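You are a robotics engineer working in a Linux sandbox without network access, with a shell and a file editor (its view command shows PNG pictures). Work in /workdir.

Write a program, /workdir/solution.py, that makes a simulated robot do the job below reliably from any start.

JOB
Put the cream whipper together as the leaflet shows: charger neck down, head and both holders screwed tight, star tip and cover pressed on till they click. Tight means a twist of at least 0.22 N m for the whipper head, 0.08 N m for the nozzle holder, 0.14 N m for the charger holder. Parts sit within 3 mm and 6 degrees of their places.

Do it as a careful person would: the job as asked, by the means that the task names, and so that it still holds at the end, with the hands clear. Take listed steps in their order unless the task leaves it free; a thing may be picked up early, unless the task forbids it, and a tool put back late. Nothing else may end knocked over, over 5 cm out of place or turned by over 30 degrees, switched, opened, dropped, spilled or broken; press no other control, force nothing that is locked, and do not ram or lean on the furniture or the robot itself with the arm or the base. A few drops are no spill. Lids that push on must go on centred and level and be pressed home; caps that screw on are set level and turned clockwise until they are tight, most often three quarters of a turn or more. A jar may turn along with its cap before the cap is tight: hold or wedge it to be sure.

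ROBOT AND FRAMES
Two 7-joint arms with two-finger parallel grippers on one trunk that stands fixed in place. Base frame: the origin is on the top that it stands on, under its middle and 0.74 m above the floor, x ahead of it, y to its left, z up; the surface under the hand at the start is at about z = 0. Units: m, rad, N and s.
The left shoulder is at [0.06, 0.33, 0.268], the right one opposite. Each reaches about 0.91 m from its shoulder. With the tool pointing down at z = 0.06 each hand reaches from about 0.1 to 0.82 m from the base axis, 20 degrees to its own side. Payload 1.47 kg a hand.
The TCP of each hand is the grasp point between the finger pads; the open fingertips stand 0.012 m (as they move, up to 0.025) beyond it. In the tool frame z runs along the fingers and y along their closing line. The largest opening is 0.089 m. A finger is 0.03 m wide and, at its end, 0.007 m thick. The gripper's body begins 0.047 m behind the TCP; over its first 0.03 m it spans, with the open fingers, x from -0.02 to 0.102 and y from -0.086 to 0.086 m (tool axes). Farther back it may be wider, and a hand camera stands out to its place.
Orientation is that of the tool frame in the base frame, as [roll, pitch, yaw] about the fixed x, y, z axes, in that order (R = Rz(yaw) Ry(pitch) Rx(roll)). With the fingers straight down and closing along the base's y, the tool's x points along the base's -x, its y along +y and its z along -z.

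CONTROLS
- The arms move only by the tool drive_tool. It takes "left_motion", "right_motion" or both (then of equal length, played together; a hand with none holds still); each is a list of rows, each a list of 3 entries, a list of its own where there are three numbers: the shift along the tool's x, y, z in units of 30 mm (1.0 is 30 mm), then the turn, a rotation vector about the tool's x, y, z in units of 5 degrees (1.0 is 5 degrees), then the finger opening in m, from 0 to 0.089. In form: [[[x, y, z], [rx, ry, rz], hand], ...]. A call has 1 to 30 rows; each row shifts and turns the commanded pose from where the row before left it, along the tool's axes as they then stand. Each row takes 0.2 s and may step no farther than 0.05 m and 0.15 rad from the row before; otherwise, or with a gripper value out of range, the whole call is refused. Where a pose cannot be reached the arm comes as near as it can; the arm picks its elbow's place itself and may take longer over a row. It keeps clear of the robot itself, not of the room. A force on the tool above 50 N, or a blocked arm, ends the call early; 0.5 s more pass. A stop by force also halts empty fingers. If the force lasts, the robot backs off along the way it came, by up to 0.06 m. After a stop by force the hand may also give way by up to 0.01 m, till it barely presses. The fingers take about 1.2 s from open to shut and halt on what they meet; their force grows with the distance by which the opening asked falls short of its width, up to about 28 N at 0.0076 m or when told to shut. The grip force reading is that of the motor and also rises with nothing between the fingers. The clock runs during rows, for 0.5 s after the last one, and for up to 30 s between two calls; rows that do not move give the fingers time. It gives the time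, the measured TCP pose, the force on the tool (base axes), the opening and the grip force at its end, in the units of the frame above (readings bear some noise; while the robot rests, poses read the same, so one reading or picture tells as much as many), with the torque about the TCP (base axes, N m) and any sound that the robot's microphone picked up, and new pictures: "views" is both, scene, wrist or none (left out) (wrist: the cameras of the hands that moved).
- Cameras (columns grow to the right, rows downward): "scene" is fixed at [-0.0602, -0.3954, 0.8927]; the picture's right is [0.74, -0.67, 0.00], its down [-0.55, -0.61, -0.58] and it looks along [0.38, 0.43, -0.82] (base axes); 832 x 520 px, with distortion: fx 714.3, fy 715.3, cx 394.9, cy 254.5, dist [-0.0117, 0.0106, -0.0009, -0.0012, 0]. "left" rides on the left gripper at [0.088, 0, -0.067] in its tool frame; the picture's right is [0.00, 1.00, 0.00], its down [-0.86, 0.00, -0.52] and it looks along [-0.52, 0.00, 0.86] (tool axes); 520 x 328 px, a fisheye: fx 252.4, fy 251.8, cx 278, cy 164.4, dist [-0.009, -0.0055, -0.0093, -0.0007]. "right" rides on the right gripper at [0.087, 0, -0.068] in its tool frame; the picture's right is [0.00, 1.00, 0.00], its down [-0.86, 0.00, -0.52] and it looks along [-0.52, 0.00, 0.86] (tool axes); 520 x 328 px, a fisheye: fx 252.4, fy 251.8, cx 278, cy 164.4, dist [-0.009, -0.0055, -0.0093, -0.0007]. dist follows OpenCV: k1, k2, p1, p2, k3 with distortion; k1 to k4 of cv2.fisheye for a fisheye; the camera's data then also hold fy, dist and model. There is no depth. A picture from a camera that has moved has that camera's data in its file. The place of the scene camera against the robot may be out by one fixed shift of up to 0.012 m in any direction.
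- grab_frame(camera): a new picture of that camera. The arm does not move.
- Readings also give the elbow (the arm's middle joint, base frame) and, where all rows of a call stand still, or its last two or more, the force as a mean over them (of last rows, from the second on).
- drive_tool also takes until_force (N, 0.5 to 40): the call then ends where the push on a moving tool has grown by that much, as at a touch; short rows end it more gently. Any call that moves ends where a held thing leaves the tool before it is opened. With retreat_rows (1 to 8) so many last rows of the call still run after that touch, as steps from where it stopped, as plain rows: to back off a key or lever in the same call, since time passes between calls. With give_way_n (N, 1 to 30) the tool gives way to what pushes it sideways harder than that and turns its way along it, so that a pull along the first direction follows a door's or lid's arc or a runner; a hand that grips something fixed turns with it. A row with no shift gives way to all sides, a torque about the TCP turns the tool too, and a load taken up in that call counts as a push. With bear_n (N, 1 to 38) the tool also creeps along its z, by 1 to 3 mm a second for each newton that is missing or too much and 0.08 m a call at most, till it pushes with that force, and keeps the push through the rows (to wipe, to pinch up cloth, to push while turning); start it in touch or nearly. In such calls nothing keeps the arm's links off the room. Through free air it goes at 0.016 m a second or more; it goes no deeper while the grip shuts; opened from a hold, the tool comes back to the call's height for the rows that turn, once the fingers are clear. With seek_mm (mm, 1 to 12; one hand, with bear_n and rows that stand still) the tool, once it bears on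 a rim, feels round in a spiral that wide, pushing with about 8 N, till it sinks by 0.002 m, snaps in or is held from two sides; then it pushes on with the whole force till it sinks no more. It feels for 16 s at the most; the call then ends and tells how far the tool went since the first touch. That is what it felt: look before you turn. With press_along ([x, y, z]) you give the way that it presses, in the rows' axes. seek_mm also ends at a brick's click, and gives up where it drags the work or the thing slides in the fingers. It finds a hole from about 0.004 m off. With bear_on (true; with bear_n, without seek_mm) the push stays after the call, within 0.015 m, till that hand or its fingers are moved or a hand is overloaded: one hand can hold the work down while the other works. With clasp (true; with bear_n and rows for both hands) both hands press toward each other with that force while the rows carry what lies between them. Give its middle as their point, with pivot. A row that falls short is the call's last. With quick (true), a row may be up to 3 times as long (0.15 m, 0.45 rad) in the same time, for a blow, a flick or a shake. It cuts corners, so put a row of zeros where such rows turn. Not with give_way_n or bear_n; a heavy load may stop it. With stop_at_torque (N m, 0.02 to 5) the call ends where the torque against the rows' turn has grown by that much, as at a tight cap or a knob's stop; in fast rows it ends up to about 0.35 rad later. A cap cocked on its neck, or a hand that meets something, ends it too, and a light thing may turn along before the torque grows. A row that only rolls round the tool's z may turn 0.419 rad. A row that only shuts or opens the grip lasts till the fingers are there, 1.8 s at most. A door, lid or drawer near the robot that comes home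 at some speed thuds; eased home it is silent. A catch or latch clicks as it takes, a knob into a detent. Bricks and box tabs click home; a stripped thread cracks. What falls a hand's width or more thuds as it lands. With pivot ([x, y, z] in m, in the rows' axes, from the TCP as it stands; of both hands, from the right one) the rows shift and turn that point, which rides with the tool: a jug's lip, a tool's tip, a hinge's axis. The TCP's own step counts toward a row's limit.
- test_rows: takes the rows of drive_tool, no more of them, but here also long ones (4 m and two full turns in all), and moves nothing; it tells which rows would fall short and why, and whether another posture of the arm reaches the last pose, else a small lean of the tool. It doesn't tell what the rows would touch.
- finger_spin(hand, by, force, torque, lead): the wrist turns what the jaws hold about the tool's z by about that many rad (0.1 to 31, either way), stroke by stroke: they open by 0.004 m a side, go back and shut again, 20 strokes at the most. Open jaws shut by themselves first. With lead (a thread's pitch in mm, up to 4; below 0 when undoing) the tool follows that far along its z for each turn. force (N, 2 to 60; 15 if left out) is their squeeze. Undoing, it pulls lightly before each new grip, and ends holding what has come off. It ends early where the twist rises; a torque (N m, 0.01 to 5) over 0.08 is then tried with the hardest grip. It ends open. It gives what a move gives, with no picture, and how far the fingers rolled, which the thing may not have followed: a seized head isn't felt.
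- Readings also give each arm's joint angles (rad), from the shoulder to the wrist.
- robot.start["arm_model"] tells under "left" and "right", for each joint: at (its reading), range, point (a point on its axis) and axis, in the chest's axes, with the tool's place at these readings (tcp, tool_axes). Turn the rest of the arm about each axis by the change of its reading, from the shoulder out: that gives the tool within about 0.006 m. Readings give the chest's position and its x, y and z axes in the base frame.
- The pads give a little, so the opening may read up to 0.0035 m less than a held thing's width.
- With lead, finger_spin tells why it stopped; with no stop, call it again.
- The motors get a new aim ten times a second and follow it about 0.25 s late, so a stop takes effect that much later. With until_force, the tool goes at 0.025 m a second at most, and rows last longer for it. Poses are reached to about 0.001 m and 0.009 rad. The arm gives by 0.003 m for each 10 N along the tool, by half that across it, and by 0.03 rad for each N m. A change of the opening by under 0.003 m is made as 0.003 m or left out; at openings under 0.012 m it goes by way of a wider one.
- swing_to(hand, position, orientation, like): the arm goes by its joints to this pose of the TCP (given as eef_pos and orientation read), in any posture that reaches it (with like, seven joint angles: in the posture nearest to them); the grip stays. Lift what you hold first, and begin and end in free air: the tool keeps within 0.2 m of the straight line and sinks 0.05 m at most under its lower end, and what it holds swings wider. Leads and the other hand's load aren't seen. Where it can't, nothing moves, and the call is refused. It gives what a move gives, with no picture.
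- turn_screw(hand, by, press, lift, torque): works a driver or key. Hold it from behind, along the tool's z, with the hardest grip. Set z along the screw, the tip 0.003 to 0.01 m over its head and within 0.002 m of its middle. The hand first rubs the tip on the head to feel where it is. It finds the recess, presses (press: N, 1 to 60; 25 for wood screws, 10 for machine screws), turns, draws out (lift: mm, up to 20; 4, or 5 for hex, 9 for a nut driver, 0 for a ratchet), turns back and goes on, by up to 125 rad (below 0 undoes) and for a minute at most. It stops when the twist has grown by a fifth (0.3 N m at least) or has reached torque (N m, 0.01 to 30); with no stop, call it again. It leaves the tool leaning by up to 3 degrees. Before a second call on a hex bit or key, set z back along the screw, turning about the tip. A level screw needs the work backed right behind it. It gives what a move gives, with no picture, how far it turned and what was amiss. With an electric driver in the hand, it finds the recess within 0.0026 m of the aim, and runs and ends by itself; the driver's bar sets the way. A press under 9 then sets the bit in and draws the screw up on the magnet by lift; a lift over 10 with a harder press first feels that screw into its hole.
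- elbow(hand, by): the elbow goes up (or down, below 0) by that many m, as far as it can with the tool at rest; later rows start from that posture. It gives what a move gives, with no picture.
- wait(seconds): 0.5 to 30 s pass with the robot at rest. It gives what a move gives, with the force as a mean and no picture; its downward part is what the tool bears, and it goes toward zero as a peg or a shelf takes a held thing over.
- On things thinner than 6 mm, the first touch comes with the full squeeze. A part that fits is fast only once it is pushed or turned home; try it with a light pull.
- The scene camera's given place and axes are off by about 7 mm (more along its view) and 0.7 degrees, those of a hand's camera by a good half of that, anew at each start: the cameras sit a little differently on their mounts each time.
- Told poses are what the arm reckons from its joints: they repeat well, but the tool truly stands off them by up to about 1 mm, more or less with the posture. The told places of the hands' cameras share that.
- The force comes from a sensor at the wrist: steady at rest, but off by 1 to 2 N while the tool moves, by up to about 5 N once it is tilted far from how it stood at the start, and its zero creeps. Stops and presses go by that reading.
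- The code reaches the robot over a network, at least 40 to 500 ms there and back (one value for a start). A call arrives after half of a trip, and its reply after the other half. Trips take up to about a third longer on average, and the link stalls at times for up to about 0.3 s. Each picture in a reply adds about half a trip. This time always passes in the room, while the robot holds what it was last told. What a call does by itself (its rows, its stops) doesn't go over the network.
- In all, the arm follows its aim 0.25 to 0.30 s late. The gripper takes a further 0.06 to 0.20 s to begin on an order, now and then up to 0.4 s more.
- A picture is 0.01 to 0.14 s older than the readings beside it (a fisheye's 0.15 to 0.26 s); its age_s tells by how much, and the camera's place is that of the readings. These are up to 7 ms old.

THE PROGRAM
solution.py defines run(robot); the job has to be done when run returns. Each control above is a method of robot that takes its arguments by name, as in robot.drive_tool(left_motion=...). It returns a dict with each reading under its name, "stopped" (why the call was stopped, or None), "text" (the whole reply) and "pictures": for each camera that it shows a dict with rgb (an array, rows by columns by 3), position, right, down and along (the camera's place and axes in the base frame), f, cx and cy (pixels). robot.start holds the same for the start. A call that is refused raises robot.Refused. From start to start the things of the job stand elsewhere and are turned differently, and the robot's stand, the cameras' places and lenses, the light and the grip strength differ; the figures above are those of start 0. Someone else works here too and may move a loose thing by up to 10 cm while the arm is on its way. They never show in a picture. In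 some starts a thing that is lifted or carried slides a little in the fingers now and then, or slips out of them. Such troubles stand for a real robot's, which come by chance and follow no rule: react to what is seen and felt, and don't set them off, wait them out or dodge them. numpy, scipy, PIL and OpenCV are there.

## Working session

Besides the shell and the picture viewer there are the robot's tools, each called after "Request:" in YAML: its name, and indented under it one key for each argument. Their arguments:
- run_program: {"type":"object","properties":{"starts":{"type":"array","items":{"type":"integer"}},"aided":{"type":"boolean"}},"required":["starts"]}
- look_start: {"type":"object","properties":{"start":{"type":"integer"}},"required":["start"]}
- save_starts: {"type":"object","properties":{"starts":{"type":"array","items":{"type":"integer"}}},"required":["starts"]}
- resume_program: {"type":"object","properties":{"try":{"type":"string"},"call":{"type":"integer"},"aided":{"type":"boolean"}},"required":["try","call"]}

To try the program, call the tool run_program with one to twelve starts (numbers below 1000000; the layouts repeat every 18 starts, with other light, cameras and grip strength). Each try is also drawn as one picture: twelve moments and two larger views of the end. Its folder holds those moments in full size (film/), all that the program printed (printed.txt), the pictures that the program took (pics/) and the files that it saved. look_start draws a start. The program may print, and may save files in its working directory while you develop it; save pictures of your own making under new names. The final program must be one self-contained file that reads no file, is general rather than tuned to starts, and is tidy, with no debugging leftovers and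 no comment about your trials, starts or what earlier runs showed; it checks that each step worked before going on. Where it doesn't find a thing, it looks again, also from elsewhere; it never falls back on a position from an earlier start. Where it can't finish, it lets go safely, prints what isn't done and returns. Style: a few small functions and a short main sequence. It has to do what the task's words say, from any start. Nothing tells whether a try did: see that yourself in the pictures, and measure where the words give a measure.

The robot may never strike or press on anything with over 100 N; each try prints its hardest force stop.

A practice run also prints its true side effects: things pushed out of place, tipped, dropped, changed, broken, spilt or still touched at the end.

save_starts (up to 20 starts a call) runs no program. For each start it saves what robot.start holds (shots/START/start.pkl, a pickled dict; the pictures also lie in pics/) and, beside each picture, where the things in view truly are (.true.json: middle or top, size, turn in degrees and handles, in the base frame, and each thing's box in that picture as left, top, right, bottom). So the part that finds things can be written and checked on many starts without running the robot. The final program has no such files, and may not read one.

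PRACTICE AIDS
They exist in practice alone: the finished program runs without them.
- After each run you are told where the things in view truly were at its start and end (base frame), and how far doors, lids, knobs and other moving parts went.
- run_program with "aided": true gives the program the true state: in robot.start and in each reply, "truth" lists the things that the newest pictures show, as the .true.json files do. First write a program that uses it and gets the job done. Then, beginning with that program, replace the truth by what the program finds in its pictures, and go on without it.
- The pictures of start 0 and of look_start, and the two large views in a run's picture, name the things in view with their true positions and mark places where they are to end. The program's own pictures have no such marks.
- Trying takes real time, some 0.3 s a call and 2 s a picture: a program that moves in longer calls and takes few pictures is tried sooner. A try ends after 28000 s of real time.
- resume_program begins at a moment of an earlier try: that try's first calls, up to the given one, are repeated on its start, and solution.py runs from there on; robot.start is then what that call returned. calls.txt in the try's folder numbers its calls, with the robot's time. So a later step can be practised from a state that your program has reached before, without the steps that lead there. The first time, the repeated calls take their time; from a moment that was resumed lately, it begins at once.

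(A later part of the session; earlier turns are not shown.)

View /workdir/v/sc0.png

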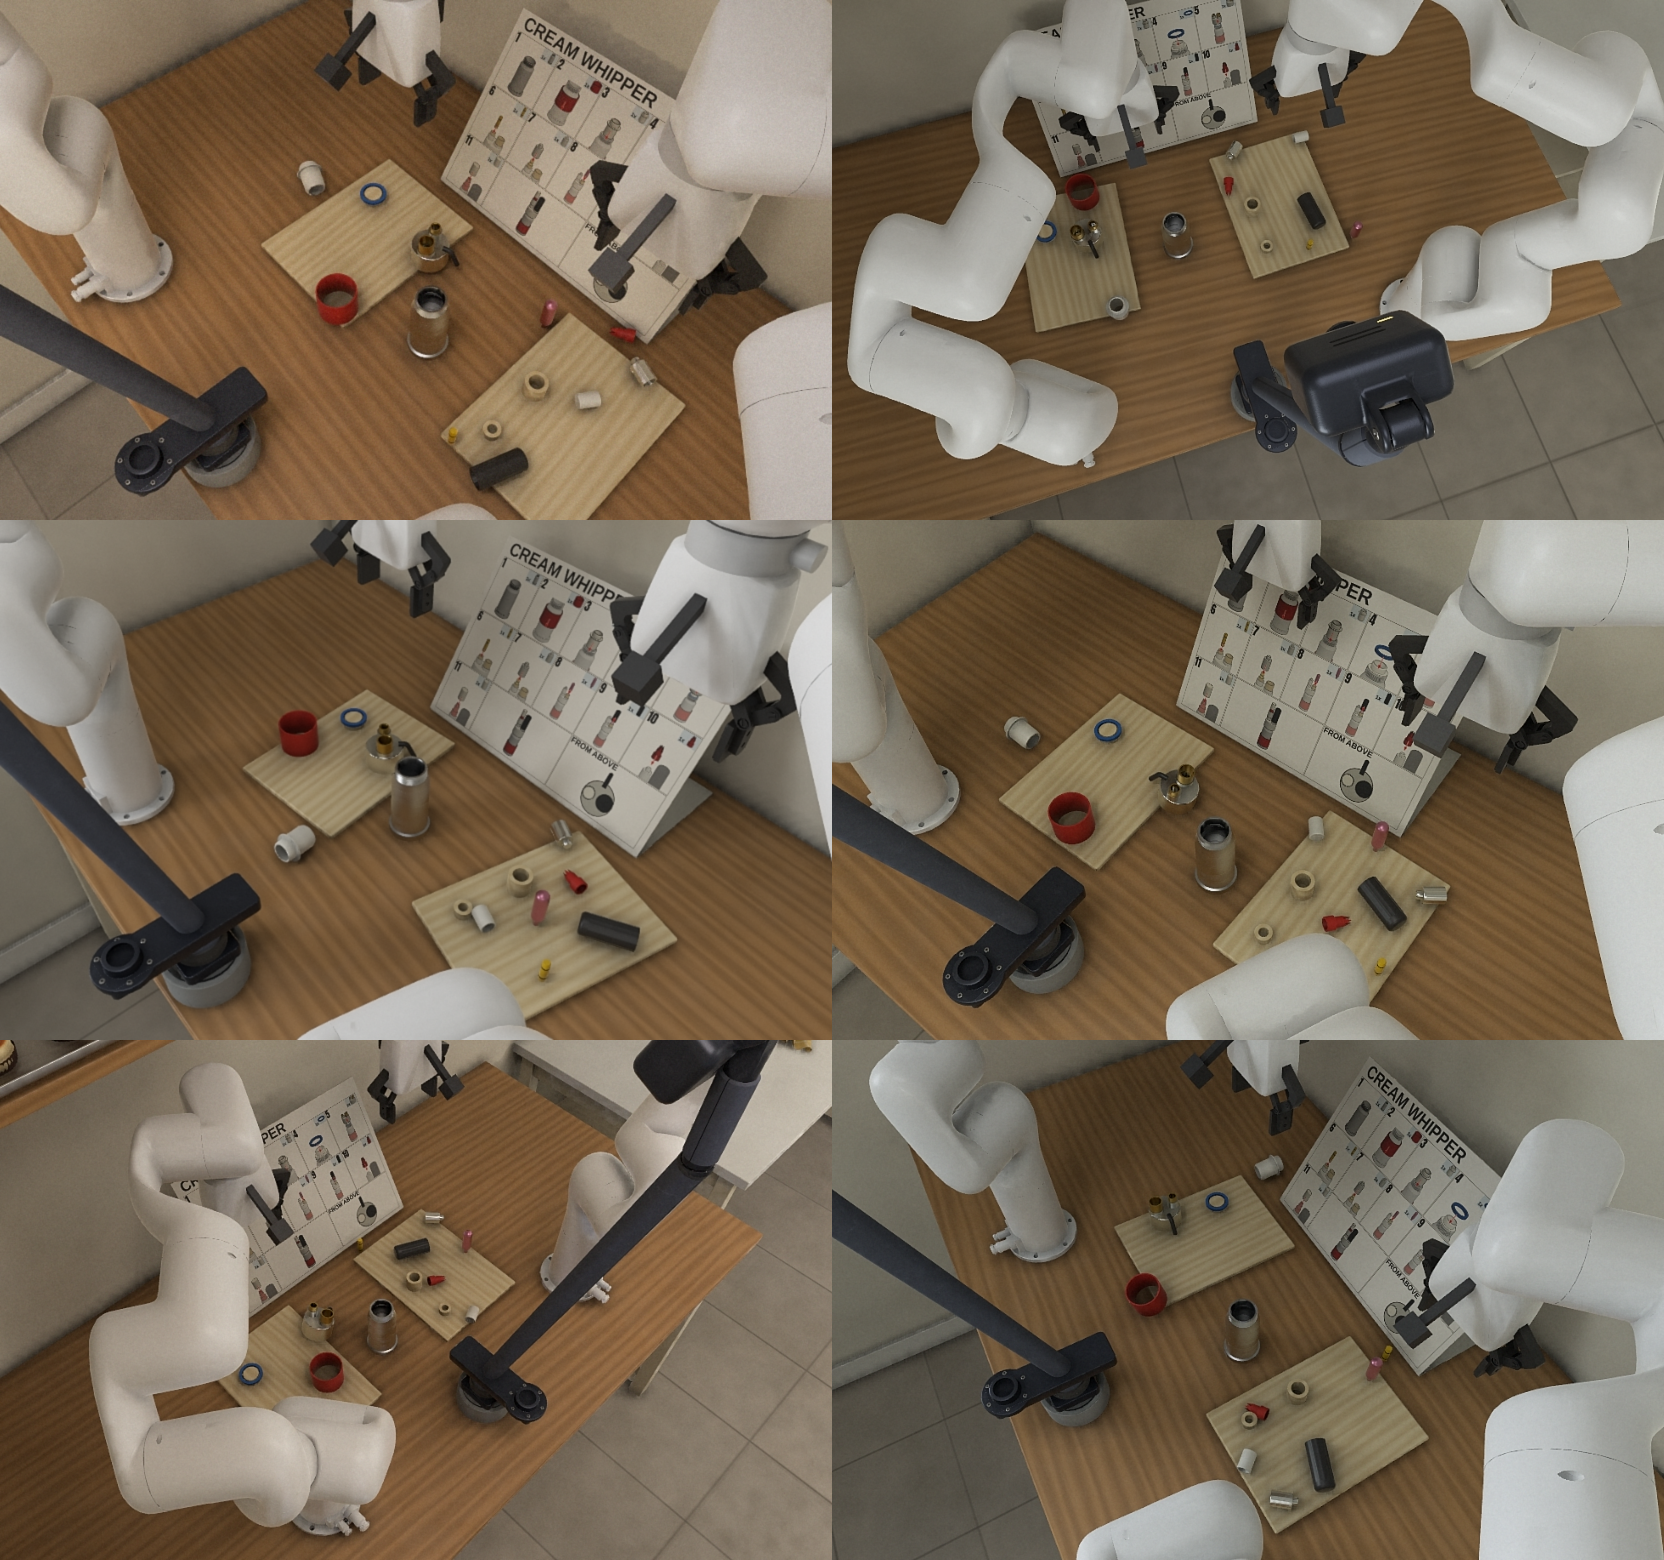

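View /workdir/v/sc1.png

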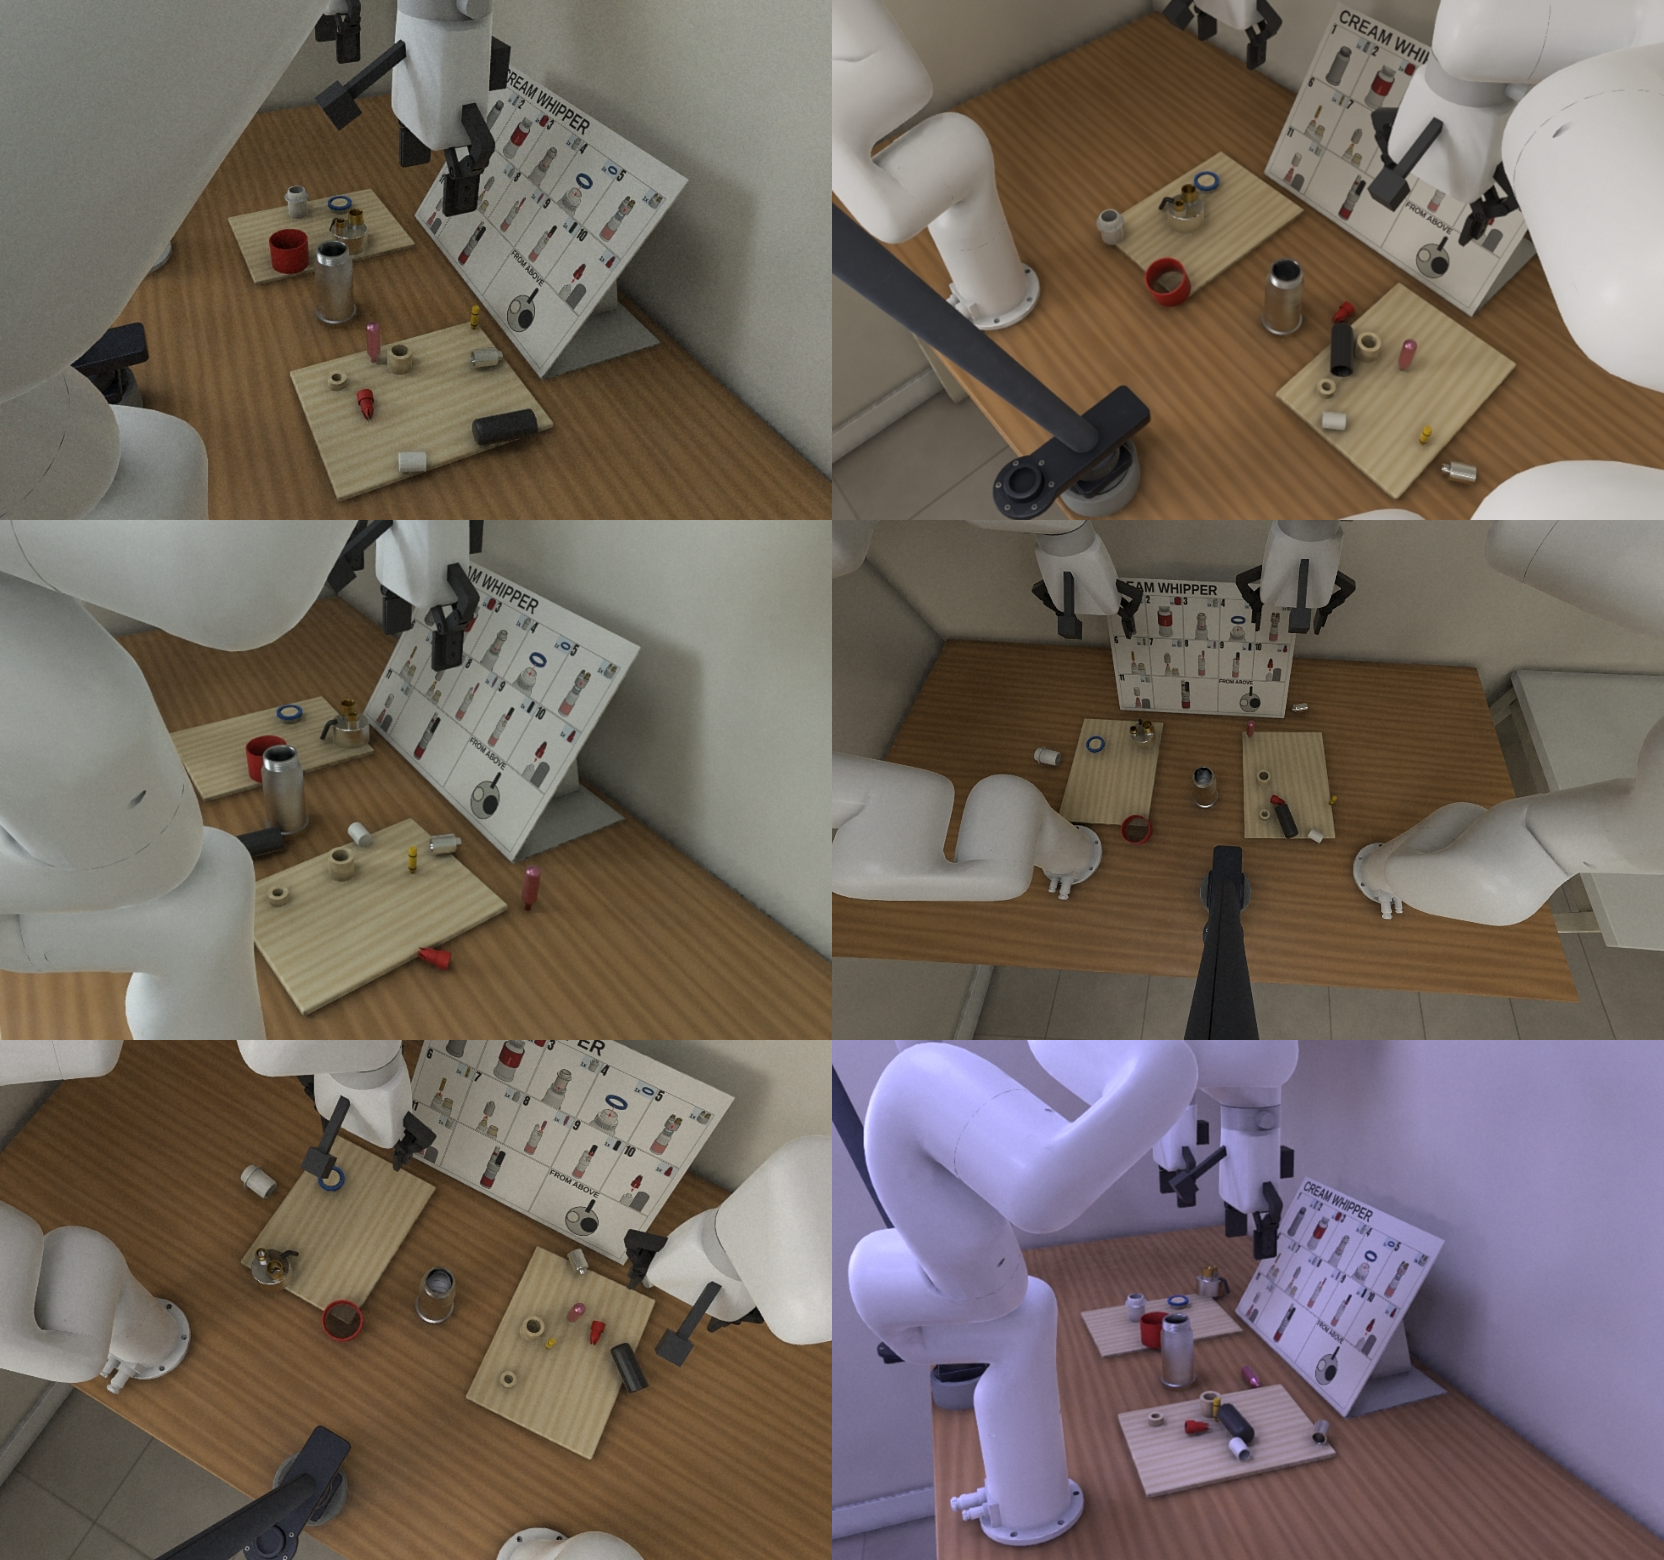

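View /workdir/v/sc2.png

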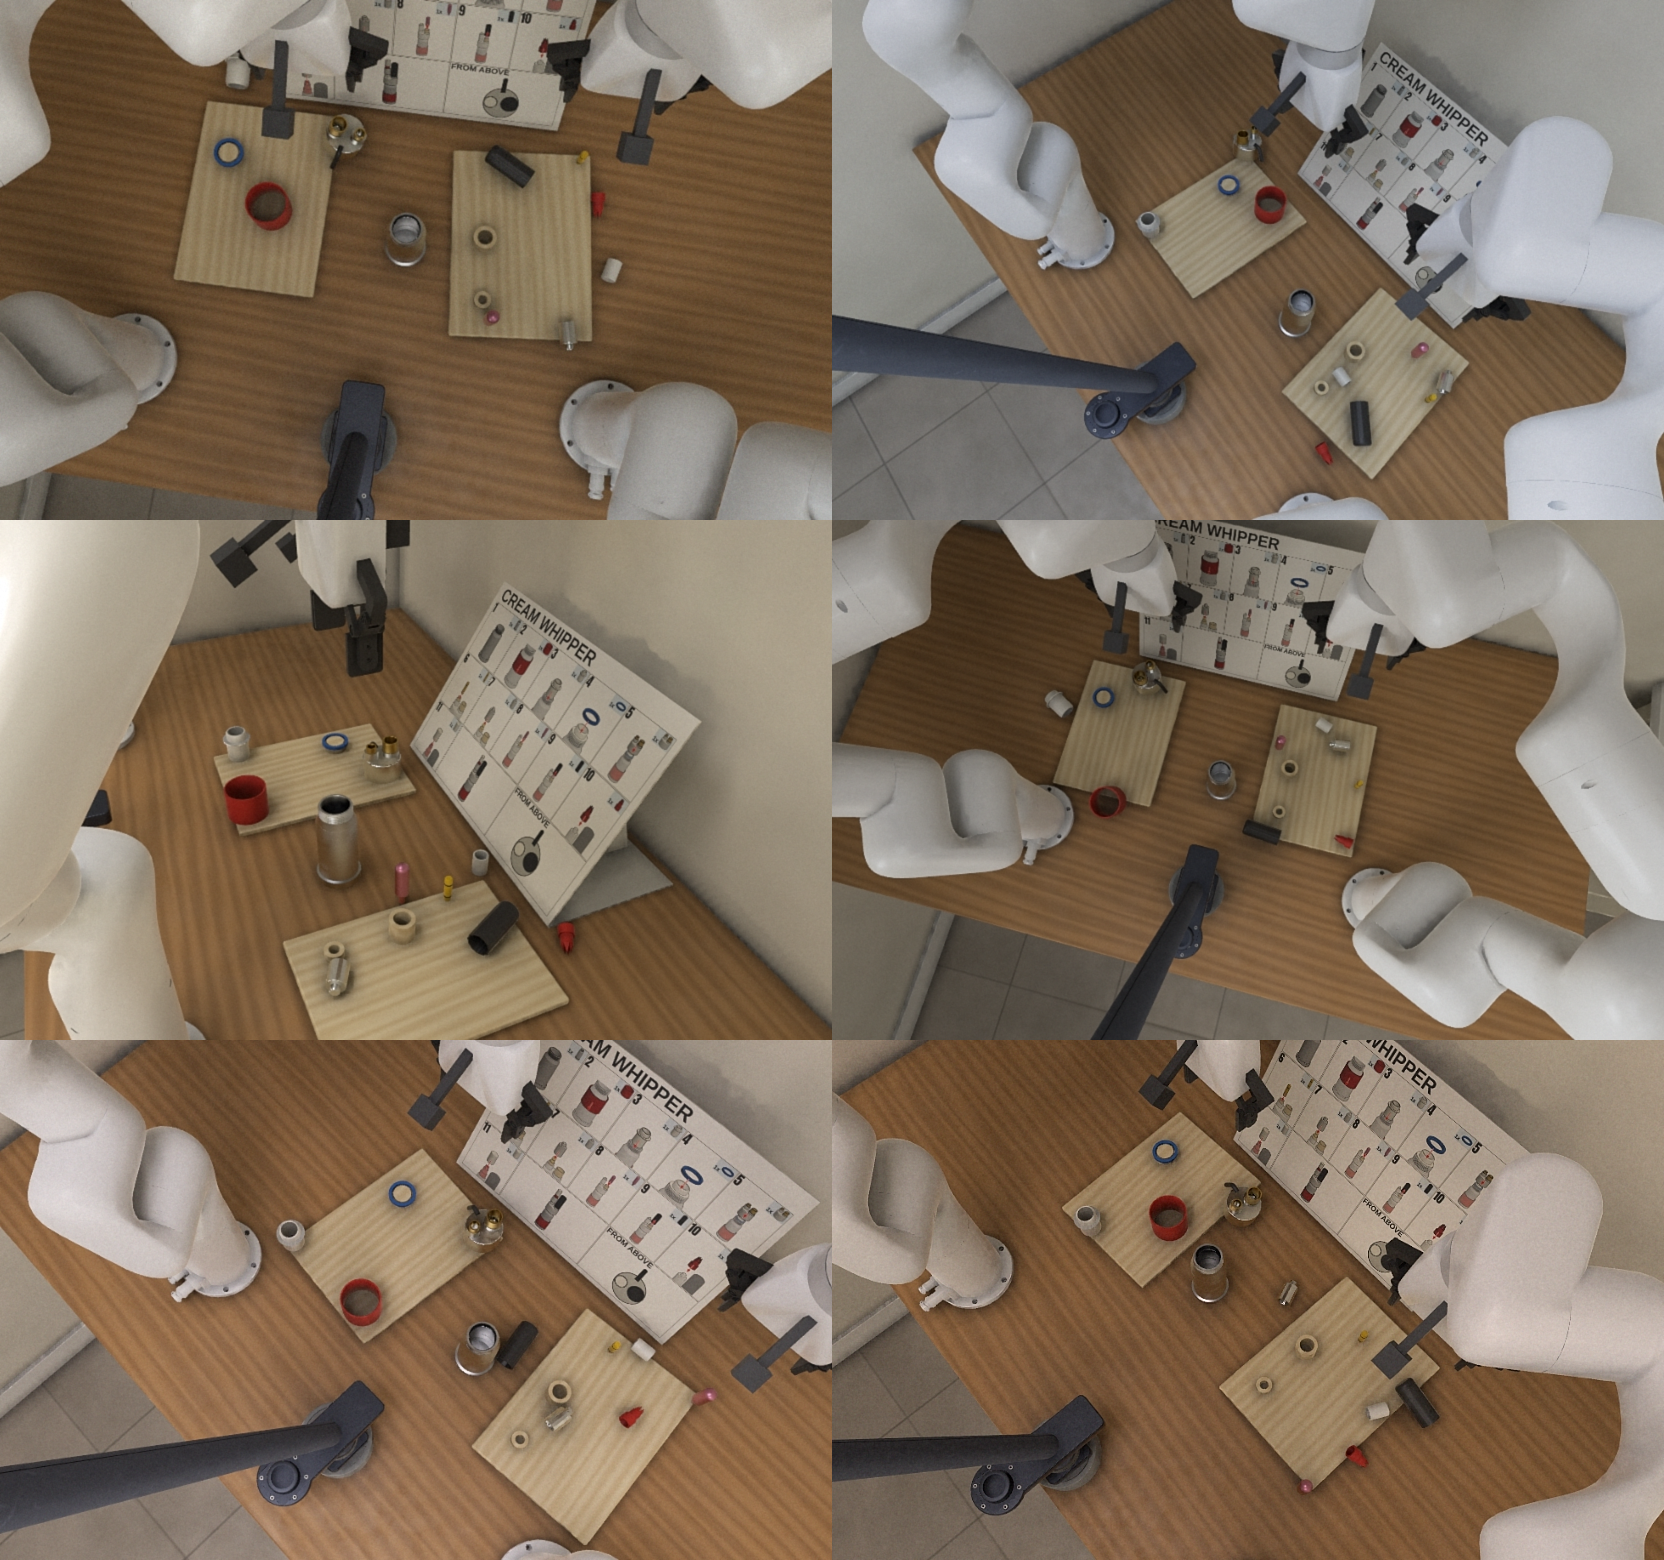

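```bash
cd /workdir; cat > lib0.py <<'E'
import numpy as np, time
from scipy.spatial.transform import Rotation as Rot
def T_of(p,R):
    T=np.eye(4);T[:3,:3]=R;T[:3,3]=p;return T
def pose(r,h): return T_of(r[h+'_eef_pos'],Rot.from_euler('xyz',r[h+'_orientation']).as_matrix())
def rows_to(A,B,op,step=0.03,ang=0.12):
    d=np.linalg.norm(B[:3,3]-A[:3,3]); rv=Rot.from_matrix(A[:3,:3].T@B[:3,:3]).as_rotvec()
    n=max(1,int(np.ceil(d/step)),int(np.ceil(np.linalg.norm(rv)/ang)))
    rows=[];R=A[:3,:3]
    for i in range(n):
        rows.append([list(R.T@(B[:3,3]-A[:3,3])/n/0.03),list(rv/n/np.radians(5)),op])
        R=R@Rot.from_rotvec(rv/n).as_matrix()
    return rows
CAM=T_of([0.088,0,-0.067],np.array([[0,1,0],[-0.857,0,-0.515],[-0.515,0,0.857]]).T)
def look_pose(target,along,down,dist):
    z=np.array(along,float);z/=np.linalg.norm(z);y=np.array(down,float);y-=z*(y@z);y/=np.linalg.norm(y)
    C=T_of(np.array(target)-z*dist,np.array([np.cross(y,z),y,z]).T)
    T=C@np.linalg.inv(CAM);T[:3,:3]=Rot.from_matrix(T[:3,:3]).as_matrix();return T
class B:
    def __init__(s,robot): s.robot=robot;s.r=robot.start
    def go(s,h,T,op=0.089,views='none',**k):
        rows=rows_to(pose(s.r,h),T,op)
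        while rows:
            s.r=s.robot.drive_tool(**{h+'_motion':rows[:30]},views=views if len(rows)<=30 else 'none',**k);rows=rows[30:]
        P=pose(s.r,h)
        print(h,'err',np.round((P[:3,3]-T[:3,3])*1e3,1),np.round(np.degrees(Rot.from_matrix(P[:3,:3]@T[:3,:3].T).as_rotvec()),2),s.r['stopped'],np.round(s.r[h+'_joint angles'],2))
        return s.r
E
cat > solution.py <<'E'
import sys; sys.path.insert(0,'/workdir')
from lib0 import *
def run(robot):
    b=B(robot)
    print(robot.start.get('truth'))
    print([m for m in dir(robot) if not m.startswith('_')])
    DOWN=np.diag([-1.,1,-1])
    b.go('left',T_of([0.3,0.35,0.32],DOWN))
    n=np.array([0.85,0,-0.52])
    for z in (0.2,0.13,0.06):
        x=0.533+z*0.55
        for y in (-0.2,-0.07,0.06):
            r=b.go('right',look_pose([x,y,z],n,[0,0,1],0.18 if z>0.1 else 0.2),views='wrist')
    print(r['text'])
E
```

```text
(no output)
```

Request:
look_start:
  start: 11

```text
time: 0.0
left_eef_pos: [0.387, 0.0587, 0.2781]
left_orientation: [-3.14, 0.0, -3.14]
left_ft_force: [0.0, 0.0, 0.0]
left_ft_torque: [0.0, 0.0, 0.0]
left_opening: 0.0888
left_gripper_force: 0.1
left_joint angles: [0.609, -0.178, 0.077, 2.087, 0.016, 1.23, -2.461]
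left_elbow: [0.0571, 0.3271, 0.5659]
right_eef_pos: [0.3917, -0.247, 0.2909]
right_orientation: [-3.14, 0.0, 3.141]
right_ft_force: [0.0, 0.0, 0.0]
right_ft_torque: [0.0, 0.0, 0.0]
right_opening: 0.0888
right_gripper_force: 0.0
right_joint angles: [1.304, -0.735, -0.782, 2.274, -0.497, 1.454, -2.41]
right_elbow: [0.051, -0.503, 0.5099]
chest position: [0.0001, 0.0001, 0.268]
chest axes: [[1.0, 0.0004, 0.0], [-0.0004, 1.0, 0.0], [0.0, 0.0, 1.0]]
pictures: runs/002_start11/pics/000_scene.png, runs/002_start11/pics/000_right.png, runs/002_start11/pics/000_left.png
```

Request:
run_program:
  starts: [0]
  aided: true

```text
start 0: the program ran to its end; ended at 25 s after 10 calls; force stops 0; side effects: none; picture: runs/003_start0/film.png
truly, at the start (base frame, m): whipper bottle middle [0.305, -0.066, 0.059], turned -94.0 degrees; grip sleeve middle [0.246, 0.06, 0.032], turned 81.0 degrees; measuring tube middle [0.369, 0.275, 0.019], turned 159.0 degrees; gasket middle [0.42, 0.18, 0.022], turned 90.0 degrees; valve piston middle [0.225, -0.195, 0.028], turned 81.0 degrees; cream charger middle [0.449, -0.16, 0.033], turned -91.0 degrees; whipper head middle [0.411, 0.027, 0.038], turned -158.0 degrees; nozzle holder middle [0.484, -0.302, 0.021], turned 72.0 degrees; charger holder middle [0.24, -0.263, 0.024], turned -20.0 degrees; star tip middle [0.519, -0.245, 0.008], turned 34.0 degrees; tip cover middle [0.396, -0.278, 0.019], turned 141.0 degrees; drying board middle [0.365, 0.13, 0.012], turned -90.0 degrees; drying board middle [0.358, -0.274, 0.019], turned -89.0 degrees; leaflet middle [0.63, -0.07, 0.133], turned -90.0 degrees
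truly, at the end (base frame, m): whipper bottle middle [0.305, -0.066, 0.059], turned -94.0 degrees; grip sleeve middle [0.246, 0.06, 0.032], turned 81.0 degrees; measuring tube middle [0.369, 0.275, 0.019], turned 159.0 degrees; gasket middle [0.42, 0.18, 0.022], turned 90.0 degrees; valve piston middle [0.225, -0.195, 0.028], turned 81.0 degrees; cream charger middle [0.449, -0.16, 0.033], turned -91.0 degrees; whipper head middle [0.411, 0.027, 0.038], turned -158.0 degrees; nozzle holder middle [0.484, -0.302, 0.021], turned 72.0 degrees; charger holder middle [0.24, -0.263, 0.024], turned -20.0 degrees; star tip middle [0.519, -0.245, 0.008], turned 34.0 degrees; tip cover middle [0.396, -0.278, 0.019], turned 141.0 degrees; leaflet middle [0.63, -0.07, 0.133], turned -90.0 degrees; drying board middle [0.365, 0.13, 0.012], turned -90.0 degrees; drying board middle [0.358, -0.274, 0.019], turned -89.0 degrees
top_z': [0.009, 0.039]}, {'name': 'star tip', 'centre': [0.519, -0.245, 0.008], 'size': [0.02, 0.019, 0.036], 'yaw': 34.0, 'tilt': 100, 'foot_top_z': [-0.008, 0.025]}, {'name': 'tip cover', 'centre': [0.396, -0.278, 0.019], 'size': [0.02, 0.02, 0.029], 'yaw': 141.0, 'tilt': 90, 'foot_top_z': [0.009, 0.029]}, {'name': 'drying board', 'centre': [0.365, 0.13, 0.012], 'size': [0.2, 0.27, 0.023], 'yaw': -90.0, 'tilt': 0, 'foot_top_z': [0.0, 0.023]}, {'name': 'drying board', 'centre': [0.358, -0.274, 0.019], 'size': [0.2, 0.27, 0.037], 'yaw': -89.0, 'tilt': 0, 'foot_top_z': [0.0, 0.037]}, {'name': 'leaflet', 'centre': [0.63, -0.07, 0.133], 'size': [0.42, 0.193, 0.265], 'yaw': -90.0, 'tilt': 0, 'foot_top_z': [0.0, 0.265]}]
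['Refused', 'start']
left err [-0.6 -0.4  0. ] [-0.09  0.   -0.09] None [ 0.55 -0.92 -0.38  2.43 -0.3   1.6  -2.84]
right err [-0.1 -0.5 -0. ] [-0.28  0.44 -0.24] None [ 1.74 -0.25 -1.4   2.09 -0.61  0.71 -2.45]
right err [ 0.1 -0.1 -0. ] [ 0.18 -0.48  0.13] None [ 2.55 -0.31 -1.92  1.89 -0.76  0.84 -2.16]
right err [-0.2 -0.6  0.6] [-0.02  0.04 -0.1 ] None [ 3.06 -0.65 -2.02  1.49 -1.04  1.17 -1.92]
right err [ 0.   2.2 -0.1] [ 0.33 -0.08  0.2 ] None [ 1.77 -0.45 -1.42  2.29 -1.03  0.67 -2.12]
right err [ 0.7 -1.  -1.2] [-0.28  0.55 -0.17] None [ 2.45 -0.39 -1.81  2.08 -0.98  0.78 -1.93]
right err [ 0.4 -0.3  0.6] [ 0.08 -0.36 -0.16] None [ 3.   -0.63 -2.02  1.73 -1.14  1.03 -1.74]
right err [-0.5  0.4  0.2] [ 0.08 -0.36  0.53] None [ 1.65 -0.43 -1.36  2.51 -1.24  0.54 -1.9 ]
right err [ 1.  -0.7 -0.6] [-0.29  0.55 -0.06] None [ 2.42 -0.34 -1.8   2.28 -1.11  0.64 -1.72]
right err [1.1 0.2 1. ] [ 0.28  0.15 -0.12] None [ 2.97 -0.64 -1.99  1.93 -1.25  0.97 -1.54]
time: 24.3
left_eef_pos: [0.2998, 0.3493, 0.3203]
left_orientation: [3.14, -0.002, 3.142]
left_ft_force: [0.3, -0.2, 0.0]
left_ft_torque: [0.03, 0.04, 0.0]
left_opening: 0.0889
left_gripper_force: 0.2
left_joint angles: [0.546, -0.922, -0.375, 2.429, -0.297, 1.597, -2.838]
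left_elbow: [-0.1039, 0.4519, 0.4842]
right_eef_pos: [0.5055, 0.0602, 0.1466]
right_orientation: [3.136, 0.478, 3.137]
right_ft_force: [0.2, -0.2, -0.4]
right_ft_torque: [0.03, 0.0, -0.01]
right_opening: 0.0889
right_gripper_force: 0.1
right_joint angles: [2.974, -0.637, -1.993, 1.934, -1.25, 0.967, -1.536]
right_elbow: [0.2572, -0.3151, 0.491]
right joints allow a turn about the tool's z of: [4.538, -1.571]
chest position: [-0.0, -0.0001, 0.2681]
chest axes: [[1.0, 0.0001, 0.0], [-0.0001, 1.0, 0.0], [0.0, 0.0, 1.0]]
```

```bash
cd /workdir; ls runs/003_start0 runs/003_start0/pics; cat runs/003_start0/calls.txt | cut -c1-300; python3 - <<'E'
from PIL import Image
import glob
fs=sorted(glob.glob('runs/003_start0/pics/*right.png'))[-9:]
W=Image.new('RGB',(520*3,328*3))
for i,f in enumerate(fs):
    W.paste(Image.open(f).rotate(180),((2-i%3)*520,(i//3)*328))
W.save('v/a.png')
E
```

```text
runs/003_start0:
calls.txt
film
film.png
pics
printed.txt
solution.py

runs/003_start0/pics:
000_left.json
000_left.png
000_right.json
000_right.png
000_scene.json
000_scene.png
002_right.json
002_right.png
004_right.json
004_right.png
005_right.json
005_right.png
006_right.json
006_right.png
008_right.json
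008_right.png
009_right.json
009_right.png
010_right.json
010_right.png
012_right.json
012_right.png
013_right.json
013_right.png
1 2.8 s drive_tool
2 5.5 s drive_tool
3 7.6 s drive_tool
4 9.6 s drive_tool
5 12.8 s drive_tool
6 14.9 s drive_tool
7 17.0 s drive_tool
8 20.1 s drive_tool
9 22.2 s drive_tool
10 24.3 s drive_tool
```

View /workdir/v/a.png

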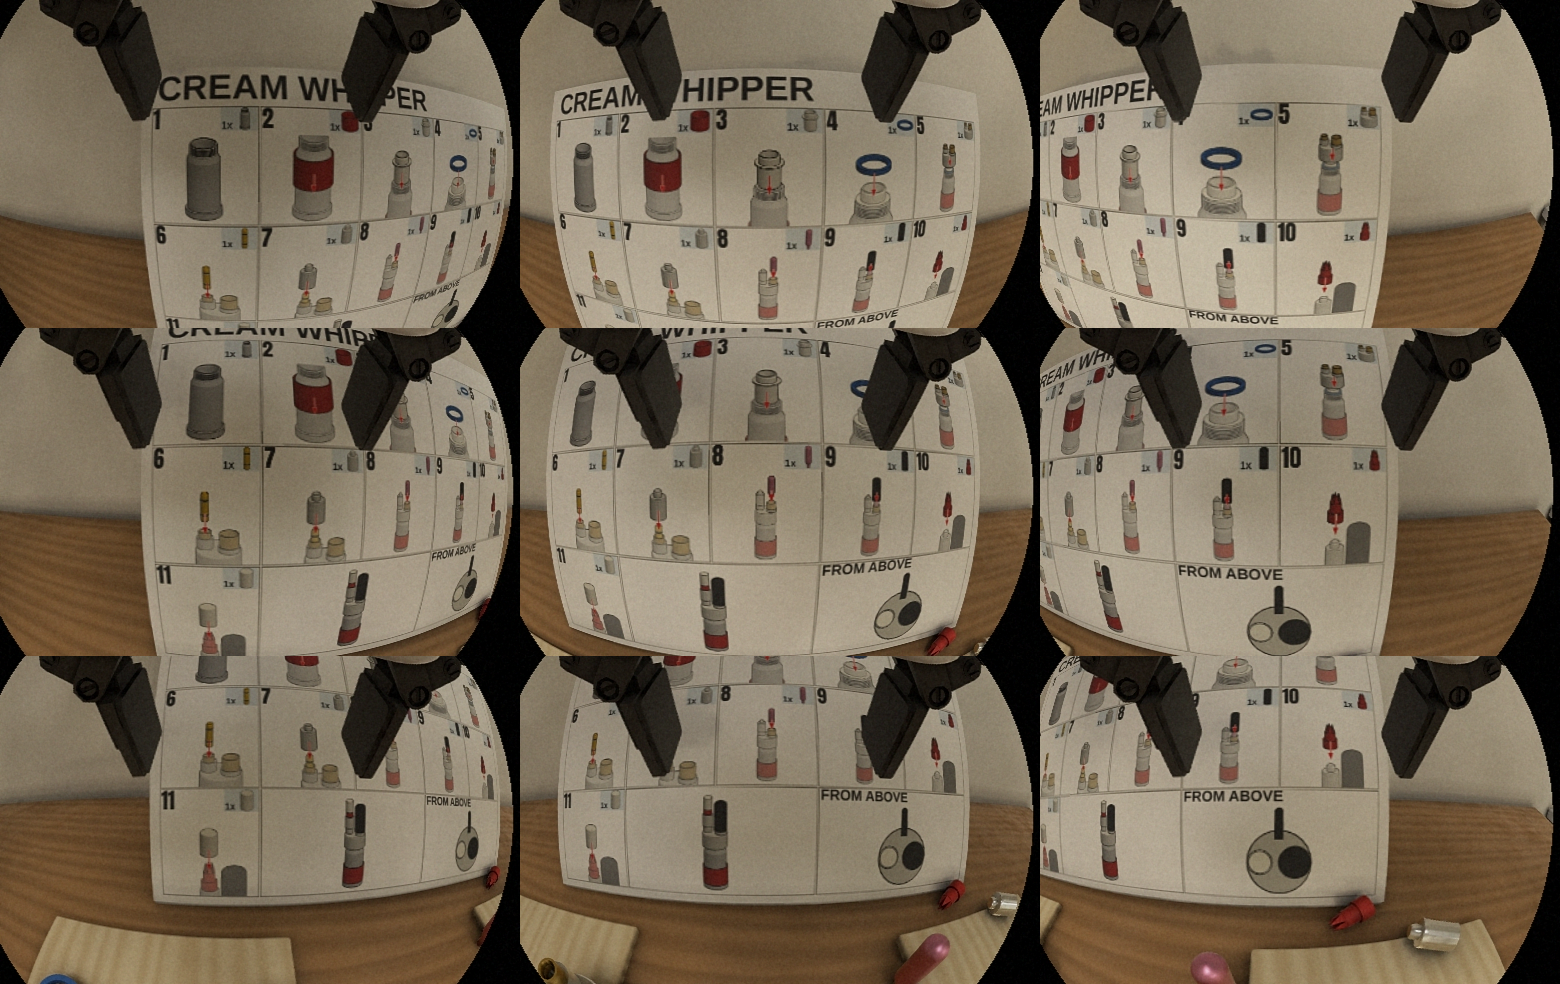

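```bash
cd /workdir; cat > solution.py <<'E'
import sys; sys.path.insert(0,'/workdir')
from lib0 import *
import pickle,os
def run(robot):
    print(os.getcwd())
    b=B(robot); P=[]
    DOWN=np.diag([-1.,1,-1])
    def shot(h,T,tag):
        b.go(h,T); b.r=robot.drive_tool(**{h+'_motion':[[[0,0,0],[0,0,0],0.089]]*2},views='wrist')
        P.append(dict(tag=tag,h=h,T=pose(b.r,h),pic=b.r['pictures'][h]))
    b.go('left',T_of([0.3,0.35,0.32],DOWN))
    b.go('right',T_of([0.4,-0.1,0.3],DOWN))
    n=np.array([0.85,0,-0.52])
    for z,ys in ((0.185,(-0.15,-0.07,0.01)),(0.115,(0.095,0.01,-0.07,-0.15,-0.235)),(0.045,(-0.04,0.095))):
        x=0.533+z*0.55
        for y in ys:
            shot('right',look_pose([x,y,z],n,[0,0,1],0.15),'leaf')
    b.go('right',T_of([0.35,-0.2,0.25],DOWN))
    def around(h,c,tag,dist=0.16):
        for az,el in ((0,85),(0,45),(50 if h=='right' else -50,45),(-50 if h=='right' else 50,45)):
            a,e=np.radians([az,el]);al=np.array([np.cos(a)*np.cos(e),np.sin(a)*np.cos(e),-np.sin(e)])
            shot(h,look_pose(c,al,[np.cos(a),np.sin(a),0],dist),tag)
    around('right',[0.484,-0.302,0.021],'nozzle')
    around('right',[0.396,-0.278,0.019],'cover')
    around('right',[0.449,-0.16,0.05],'charger')
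    b.go('right',T_of([0.3,-0.2,0.25],DOWN))
    around('right',[0.235,-0.22,0.035],'piston')
    b.go('right',T_of([0.3,-0.35,0.3],DOWN))
    b.go('left',T_of([0.3,0.1,0.3],DOWN))
    around('left',[0.305,-0.066,0.115],'bottle')
    around('left',[0.411,0.027,0.07],'head')
    around('left',[0.42,0.18,0.022],'gasket')
    around('left',[0.369,0.275,0.03],'tube')
    pickle.dump(P,open('close.pkl','wb'))
E
```

```text
(no output)
```

Request:
run_program:
  starts: [0]

```text
start 0: the program ran to its end; ended at 192 s after 90 calls; force stops 0; side effects: none; picture: runs/004_start0/film.png
truly, at the start (base frame, m): whipper bottle middle [0.305, -0.066, 0.059], turned -94.0 degrees; grip sleeve middle [0.246, 0.06, 0.032], turned 81.0 degrees; measuring tube middle [0.369, 0.275, 0.019], turned 159.0 degrees; gasket middle [0.42, 0.18, 0.022], turned 90.0 degrees; valve piston middle [0.225, -0.195, 0.028], turned 81.0 degrees; cream charger middle [0.449, -0.16, 0.033], turned -91.0 degrees; whipper head middle [0.411, 0.027, 0.038], turned -158.0 degrees; nozzle holder middle [0.484, -0.302, 0.021], turned 72.0 degrees; charger holder middle [0.24, -0.263, 0.024], turned -20.0 degrees; star tip middle [0.519, -0.245, 0.008], turned 34.0 degrees; tip cover middle [0.396, -0.278, 0.019], turned 141.0 degrees; drying board middle [0.365, 0.13, 0.012], turned -90.0 degrees; drying board middle [0.358, -0.274, 0.019], turned -89.0 degrees; leaflet middle [0.63, -0.07, 0.133], turned -90.0 degrees
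truly, at the end (base frame, m): whipper bottle middle [0.305, -0.066, 0.059], turned -94.0 degrees; grip sleeve middle [0.246, 0.06, 0.032], turned 81.0 degrees; measuring tube middle [0.369, 0.275, 0.019], turned 159.0 degrees; gasket middle [0.42, 0.18, 0.022], turned 90.0 degrees; valve piston middle [0.225, -0.195, 0.028], turned 81.0 degrees; cream charger middle [0.449, -0.16, 0.033], turned -91.0 degrees; whipper head middle [0.411, 0.027, 0.038], turned -158.0 degrees; nozzle holder middle [0.484, -0.302, 0.021], turned 72.0 degrees; charger holder middle [0.24, -0.263, 0.024], turned -20.0 degrees; star tip middle [0.519, -0.245, 0.008], turned 34.0 degrees; tip cover middle [0.396, -0.278, 0.019], turned 141.0 degrees; drying board middle [0.365, 0.13, 0.012], turned -90.0 degrees; drying board middle [0.358, -0.274, 0.019], turned -89.0 degrees; leaflet middle [0.63, -0.07, 0.133], turned -90.0 degrees
2.44 -1.42 -1.5   1.7  -1.    1.85 -2.06]
right err [-0.3  0.5 -0.2] [-0.2   0.02  0.27] None [ 2.05 -1.37 -1.34  2.48 -1.5   1.51 -1.74]
right err [ 0.  -0.2  0.2] [-0.17 -0.26  0.03] None [ 1.92 -1.53 -1.35  2.48 -1.47  1.45 -2.74]
right err [ 0.5  0.4 -0.3] [-0.02 -0.13  0.2 ] None [ 2.25 -1.2  -1.39  2.31 -1.37  1.61 -0.84]
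right err [ 0.  -0.6  0.7] [0.26 0.12 0.21] None [ 1.99 -1.47 -0.81  2.48 -0.87  1.92 -1.65]
right err [-0.3 -0.1  0.4] [-0.08  0.18 -0.22] None [ 1.88 -1.66 -1.37  2.54 -1.    1.87 -1.74]
right err [-0.2  0.8 -0.1] [ 0.2  -0.1  -0.27] None [ 1.66 -1.95 -1.05  3.16 -1.31  1.95 -1.56]
right err [-2.6  9.3  0.8] [ -0.36   0.23 -43.54] None [ 1.65 -2.02 -1.08  3.16 -1.33  2.   -1.69]
right err [0.5 0.2 0.4] [-0.13  0.01 -0.53] None [ 1.9  -1.44 -1.03  2.96 -1.14  1.75 -0.53]
right err [-0.4  0.   0.1] [ 0.32 -0.11  0.21] None [ 1.85 -1.72 -0.55  2.35 -0.82  2.35 -1.85]
left err [0.5 0.4 0.5] [ 0.21  0.11 -0.09] None [ 0.77 -0.5  -0.    2.3  -0.    1.34 -2.38]
left err [ 0.3 -0.5  0.7] [-0.29 -0.28 -0.07] None [ 0.79  0.34  0.01  1.75  0.32  1.38 -2.45]
left err [ 0.  -0.9 -0.2] [0.03 0.02 0.1 ] None [ 1.   -0.05  0.12  2.26 -0.29  0.84 -1.83]
left err [-0.3  1.   0.7] [ 0.09  0.19 -0.13] None [ 1.03 -0.15 -0.    2.41 -0.06  0.64 -2.94]
left err [-0.7 -0.8 -1. ] [ 0.05 -0.01  0.  ] None [ 0.98  0.12  0.17  2.02 -0.27  1.12 -0.99]
left err [0.3 0.2 0.9] [-0.18  0.3  -0.23] None [ 0.54  0.48  0.02  1.66  0.23  1.4  -2.68]
left err [-0.5 -0.5 -0. ] [ 0.2  -0.33  0.14] None [ 0.74 -0.02  0.05  2.4  -0.31  0.61 -2.11]
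left err [-0.2  0.6  0.2] [-0.4  -0.22 -0.3 ] None [ 2.22 -0.8  -1.45  2.4  -1.08  0.88 -2.58]
left err [-0.3 -0.5 -0.1] [0.27 0.18 0.07] None [ 2.8  -0.38 -1.88  2.13 -0.7   1.08 -0.96]
left err [ 0.1  0.2 -0.9] [0.02 0.12 0.08] None [ 2.38 -0.92 -1.86  1.92 -0.64  1.43 -2.31]
left err [-0.2 -0.2  0.6] [-0.31 -0.21  0.13] None [ 1.71 -0.58 -1.34  2.65 -1.14  0.72 -1.87]
left err [ 0.   0.2 -0.2] [-0.04  0.08 -0.25] None [ 1.68 -0.89 -1.46  2.63 -1.18  0.8  -2.89]
left err [ 0.4 -0.2  0.5] [-0.04  0.15  0.02] None [ 1.92 -0.27 -1.41  2.52 -0.76  0.78 -1.17]
left err [-0.3  0.2  0. ] [-0.19  0.01  0.18] None [ 1.96 -0.84 -1.7   2.19 -0.65  1.42 -2.43]
left err [ 0.2 -0.5  0.7] [-0.09 -0.21 -0.11] None [ 1.15 -0.94 -1.11  2.9  -1.22  0.91 -2.1 ]
left err [-0.3 -0.6 -0.3] [-0.12 -0.36 -0.12] None [ 1.26 -1.53 -1.35  2.83 -1.36  1.35 -3.07]
left err [0.8 0.5 0.1] [ 0.22 -0.07 -0.21] None [ 1.59 -1.1  -1.22  2.75 -1.3   1.4  -1.02]
```

```bash
cd /workdir; ls runs/004_start0; head -3 runs/004_start0/printed.txt; cat > geo.py <<'E'
import numpy as np, cv2, pickle
def camT(p):
    T=np.eye(4);T[:3,:3]=np.array([p['right'],p['down'],p['along']]).T;T[:3,3]=p['position'];return T
def proj_cam(p,X):
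    r=np.hypot(X[...,0],X[...,1]);th=np.arctan2(r,X[...,2]);k=p['dist'];t2=th*th
    d=th*(1+t2*(k[0]+t2*(k[1]+t2*(k[2]+t2*k[3]))))/np.maximum(r,1e-12)
    return np.stack([p['f']*X[...,0]*d+p['cx'],p['fy']*X[...,1]*d+p['cy']],-1)
def proj(p,X,C=None):
    C=camT(p) if C is None else C
    return proj_cam(p,(np.asarray(X)-C[:3,3])@C[:3,:3])
def rect(p,c,half,n=400,up=(0,0,1),C=None):
    C=camT(p) if C is None else C
    z=np.array(c)-C[:3,3];z/=np.linalg.norm(z);y=-np.array(up,float);y-=z*(y@z);y/=np.linalg.norm(y);x=np.cross(y,z)
    g=np.linspace(-half,half,n);X=np.array(c)+g[None,:,None]*x+g[:,None,None]*y
    uv=proj(p,X,C).astype(np.float32)
    return cv2.remap(p['rgb'],uv[...,0],uv[...,1],cv2.INTER_CUBIC)
def sheet(ims,cols,fn,gain=1.0):
    h,w=ims[0].shape[:2];rows=(len(ims)+cols-1)//cols
    W=np.zeros((rows*h,cols*w,3),np.uint8)
    for i,m in enumerate(ims): W[i//cols*h:i//cols*h+h,i%cols*w:i%cols*w+w]=m
    cv2.imwrite(fn,np.clip(W[...,::-1]*float(gain),0,255).astype(np.uint8))
E
python3 - <<'E'
from geo import *
P=pickle.load(open('runs/004_start0/close.pkl','rb'))
L=[q for q in P if q['tag']=='leaf']
sheet([rect(q['pic'],q['pic']['position']+0.15*q['pic']['along'],0.05,400) for q in L],4,'v/a.png',1.4)
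E
```

```text
calls.txt
close.pkl
film
film.png
pics
printed.txt
solution.py
/workdir/runs/004_start0
left err [-0.4 -0.4  0.6] [-0.09  0.   -0.09] None [ 0.55 -0.92 -0.38  2.43 -0.3   1.6  -2.84]
right err [ 0.2 -0.8  0.7] [-0.03  0.17 -0.09] None [ 1.54 -0.36 -0.82  2.07 -0.26  1.34 -2.32]
```

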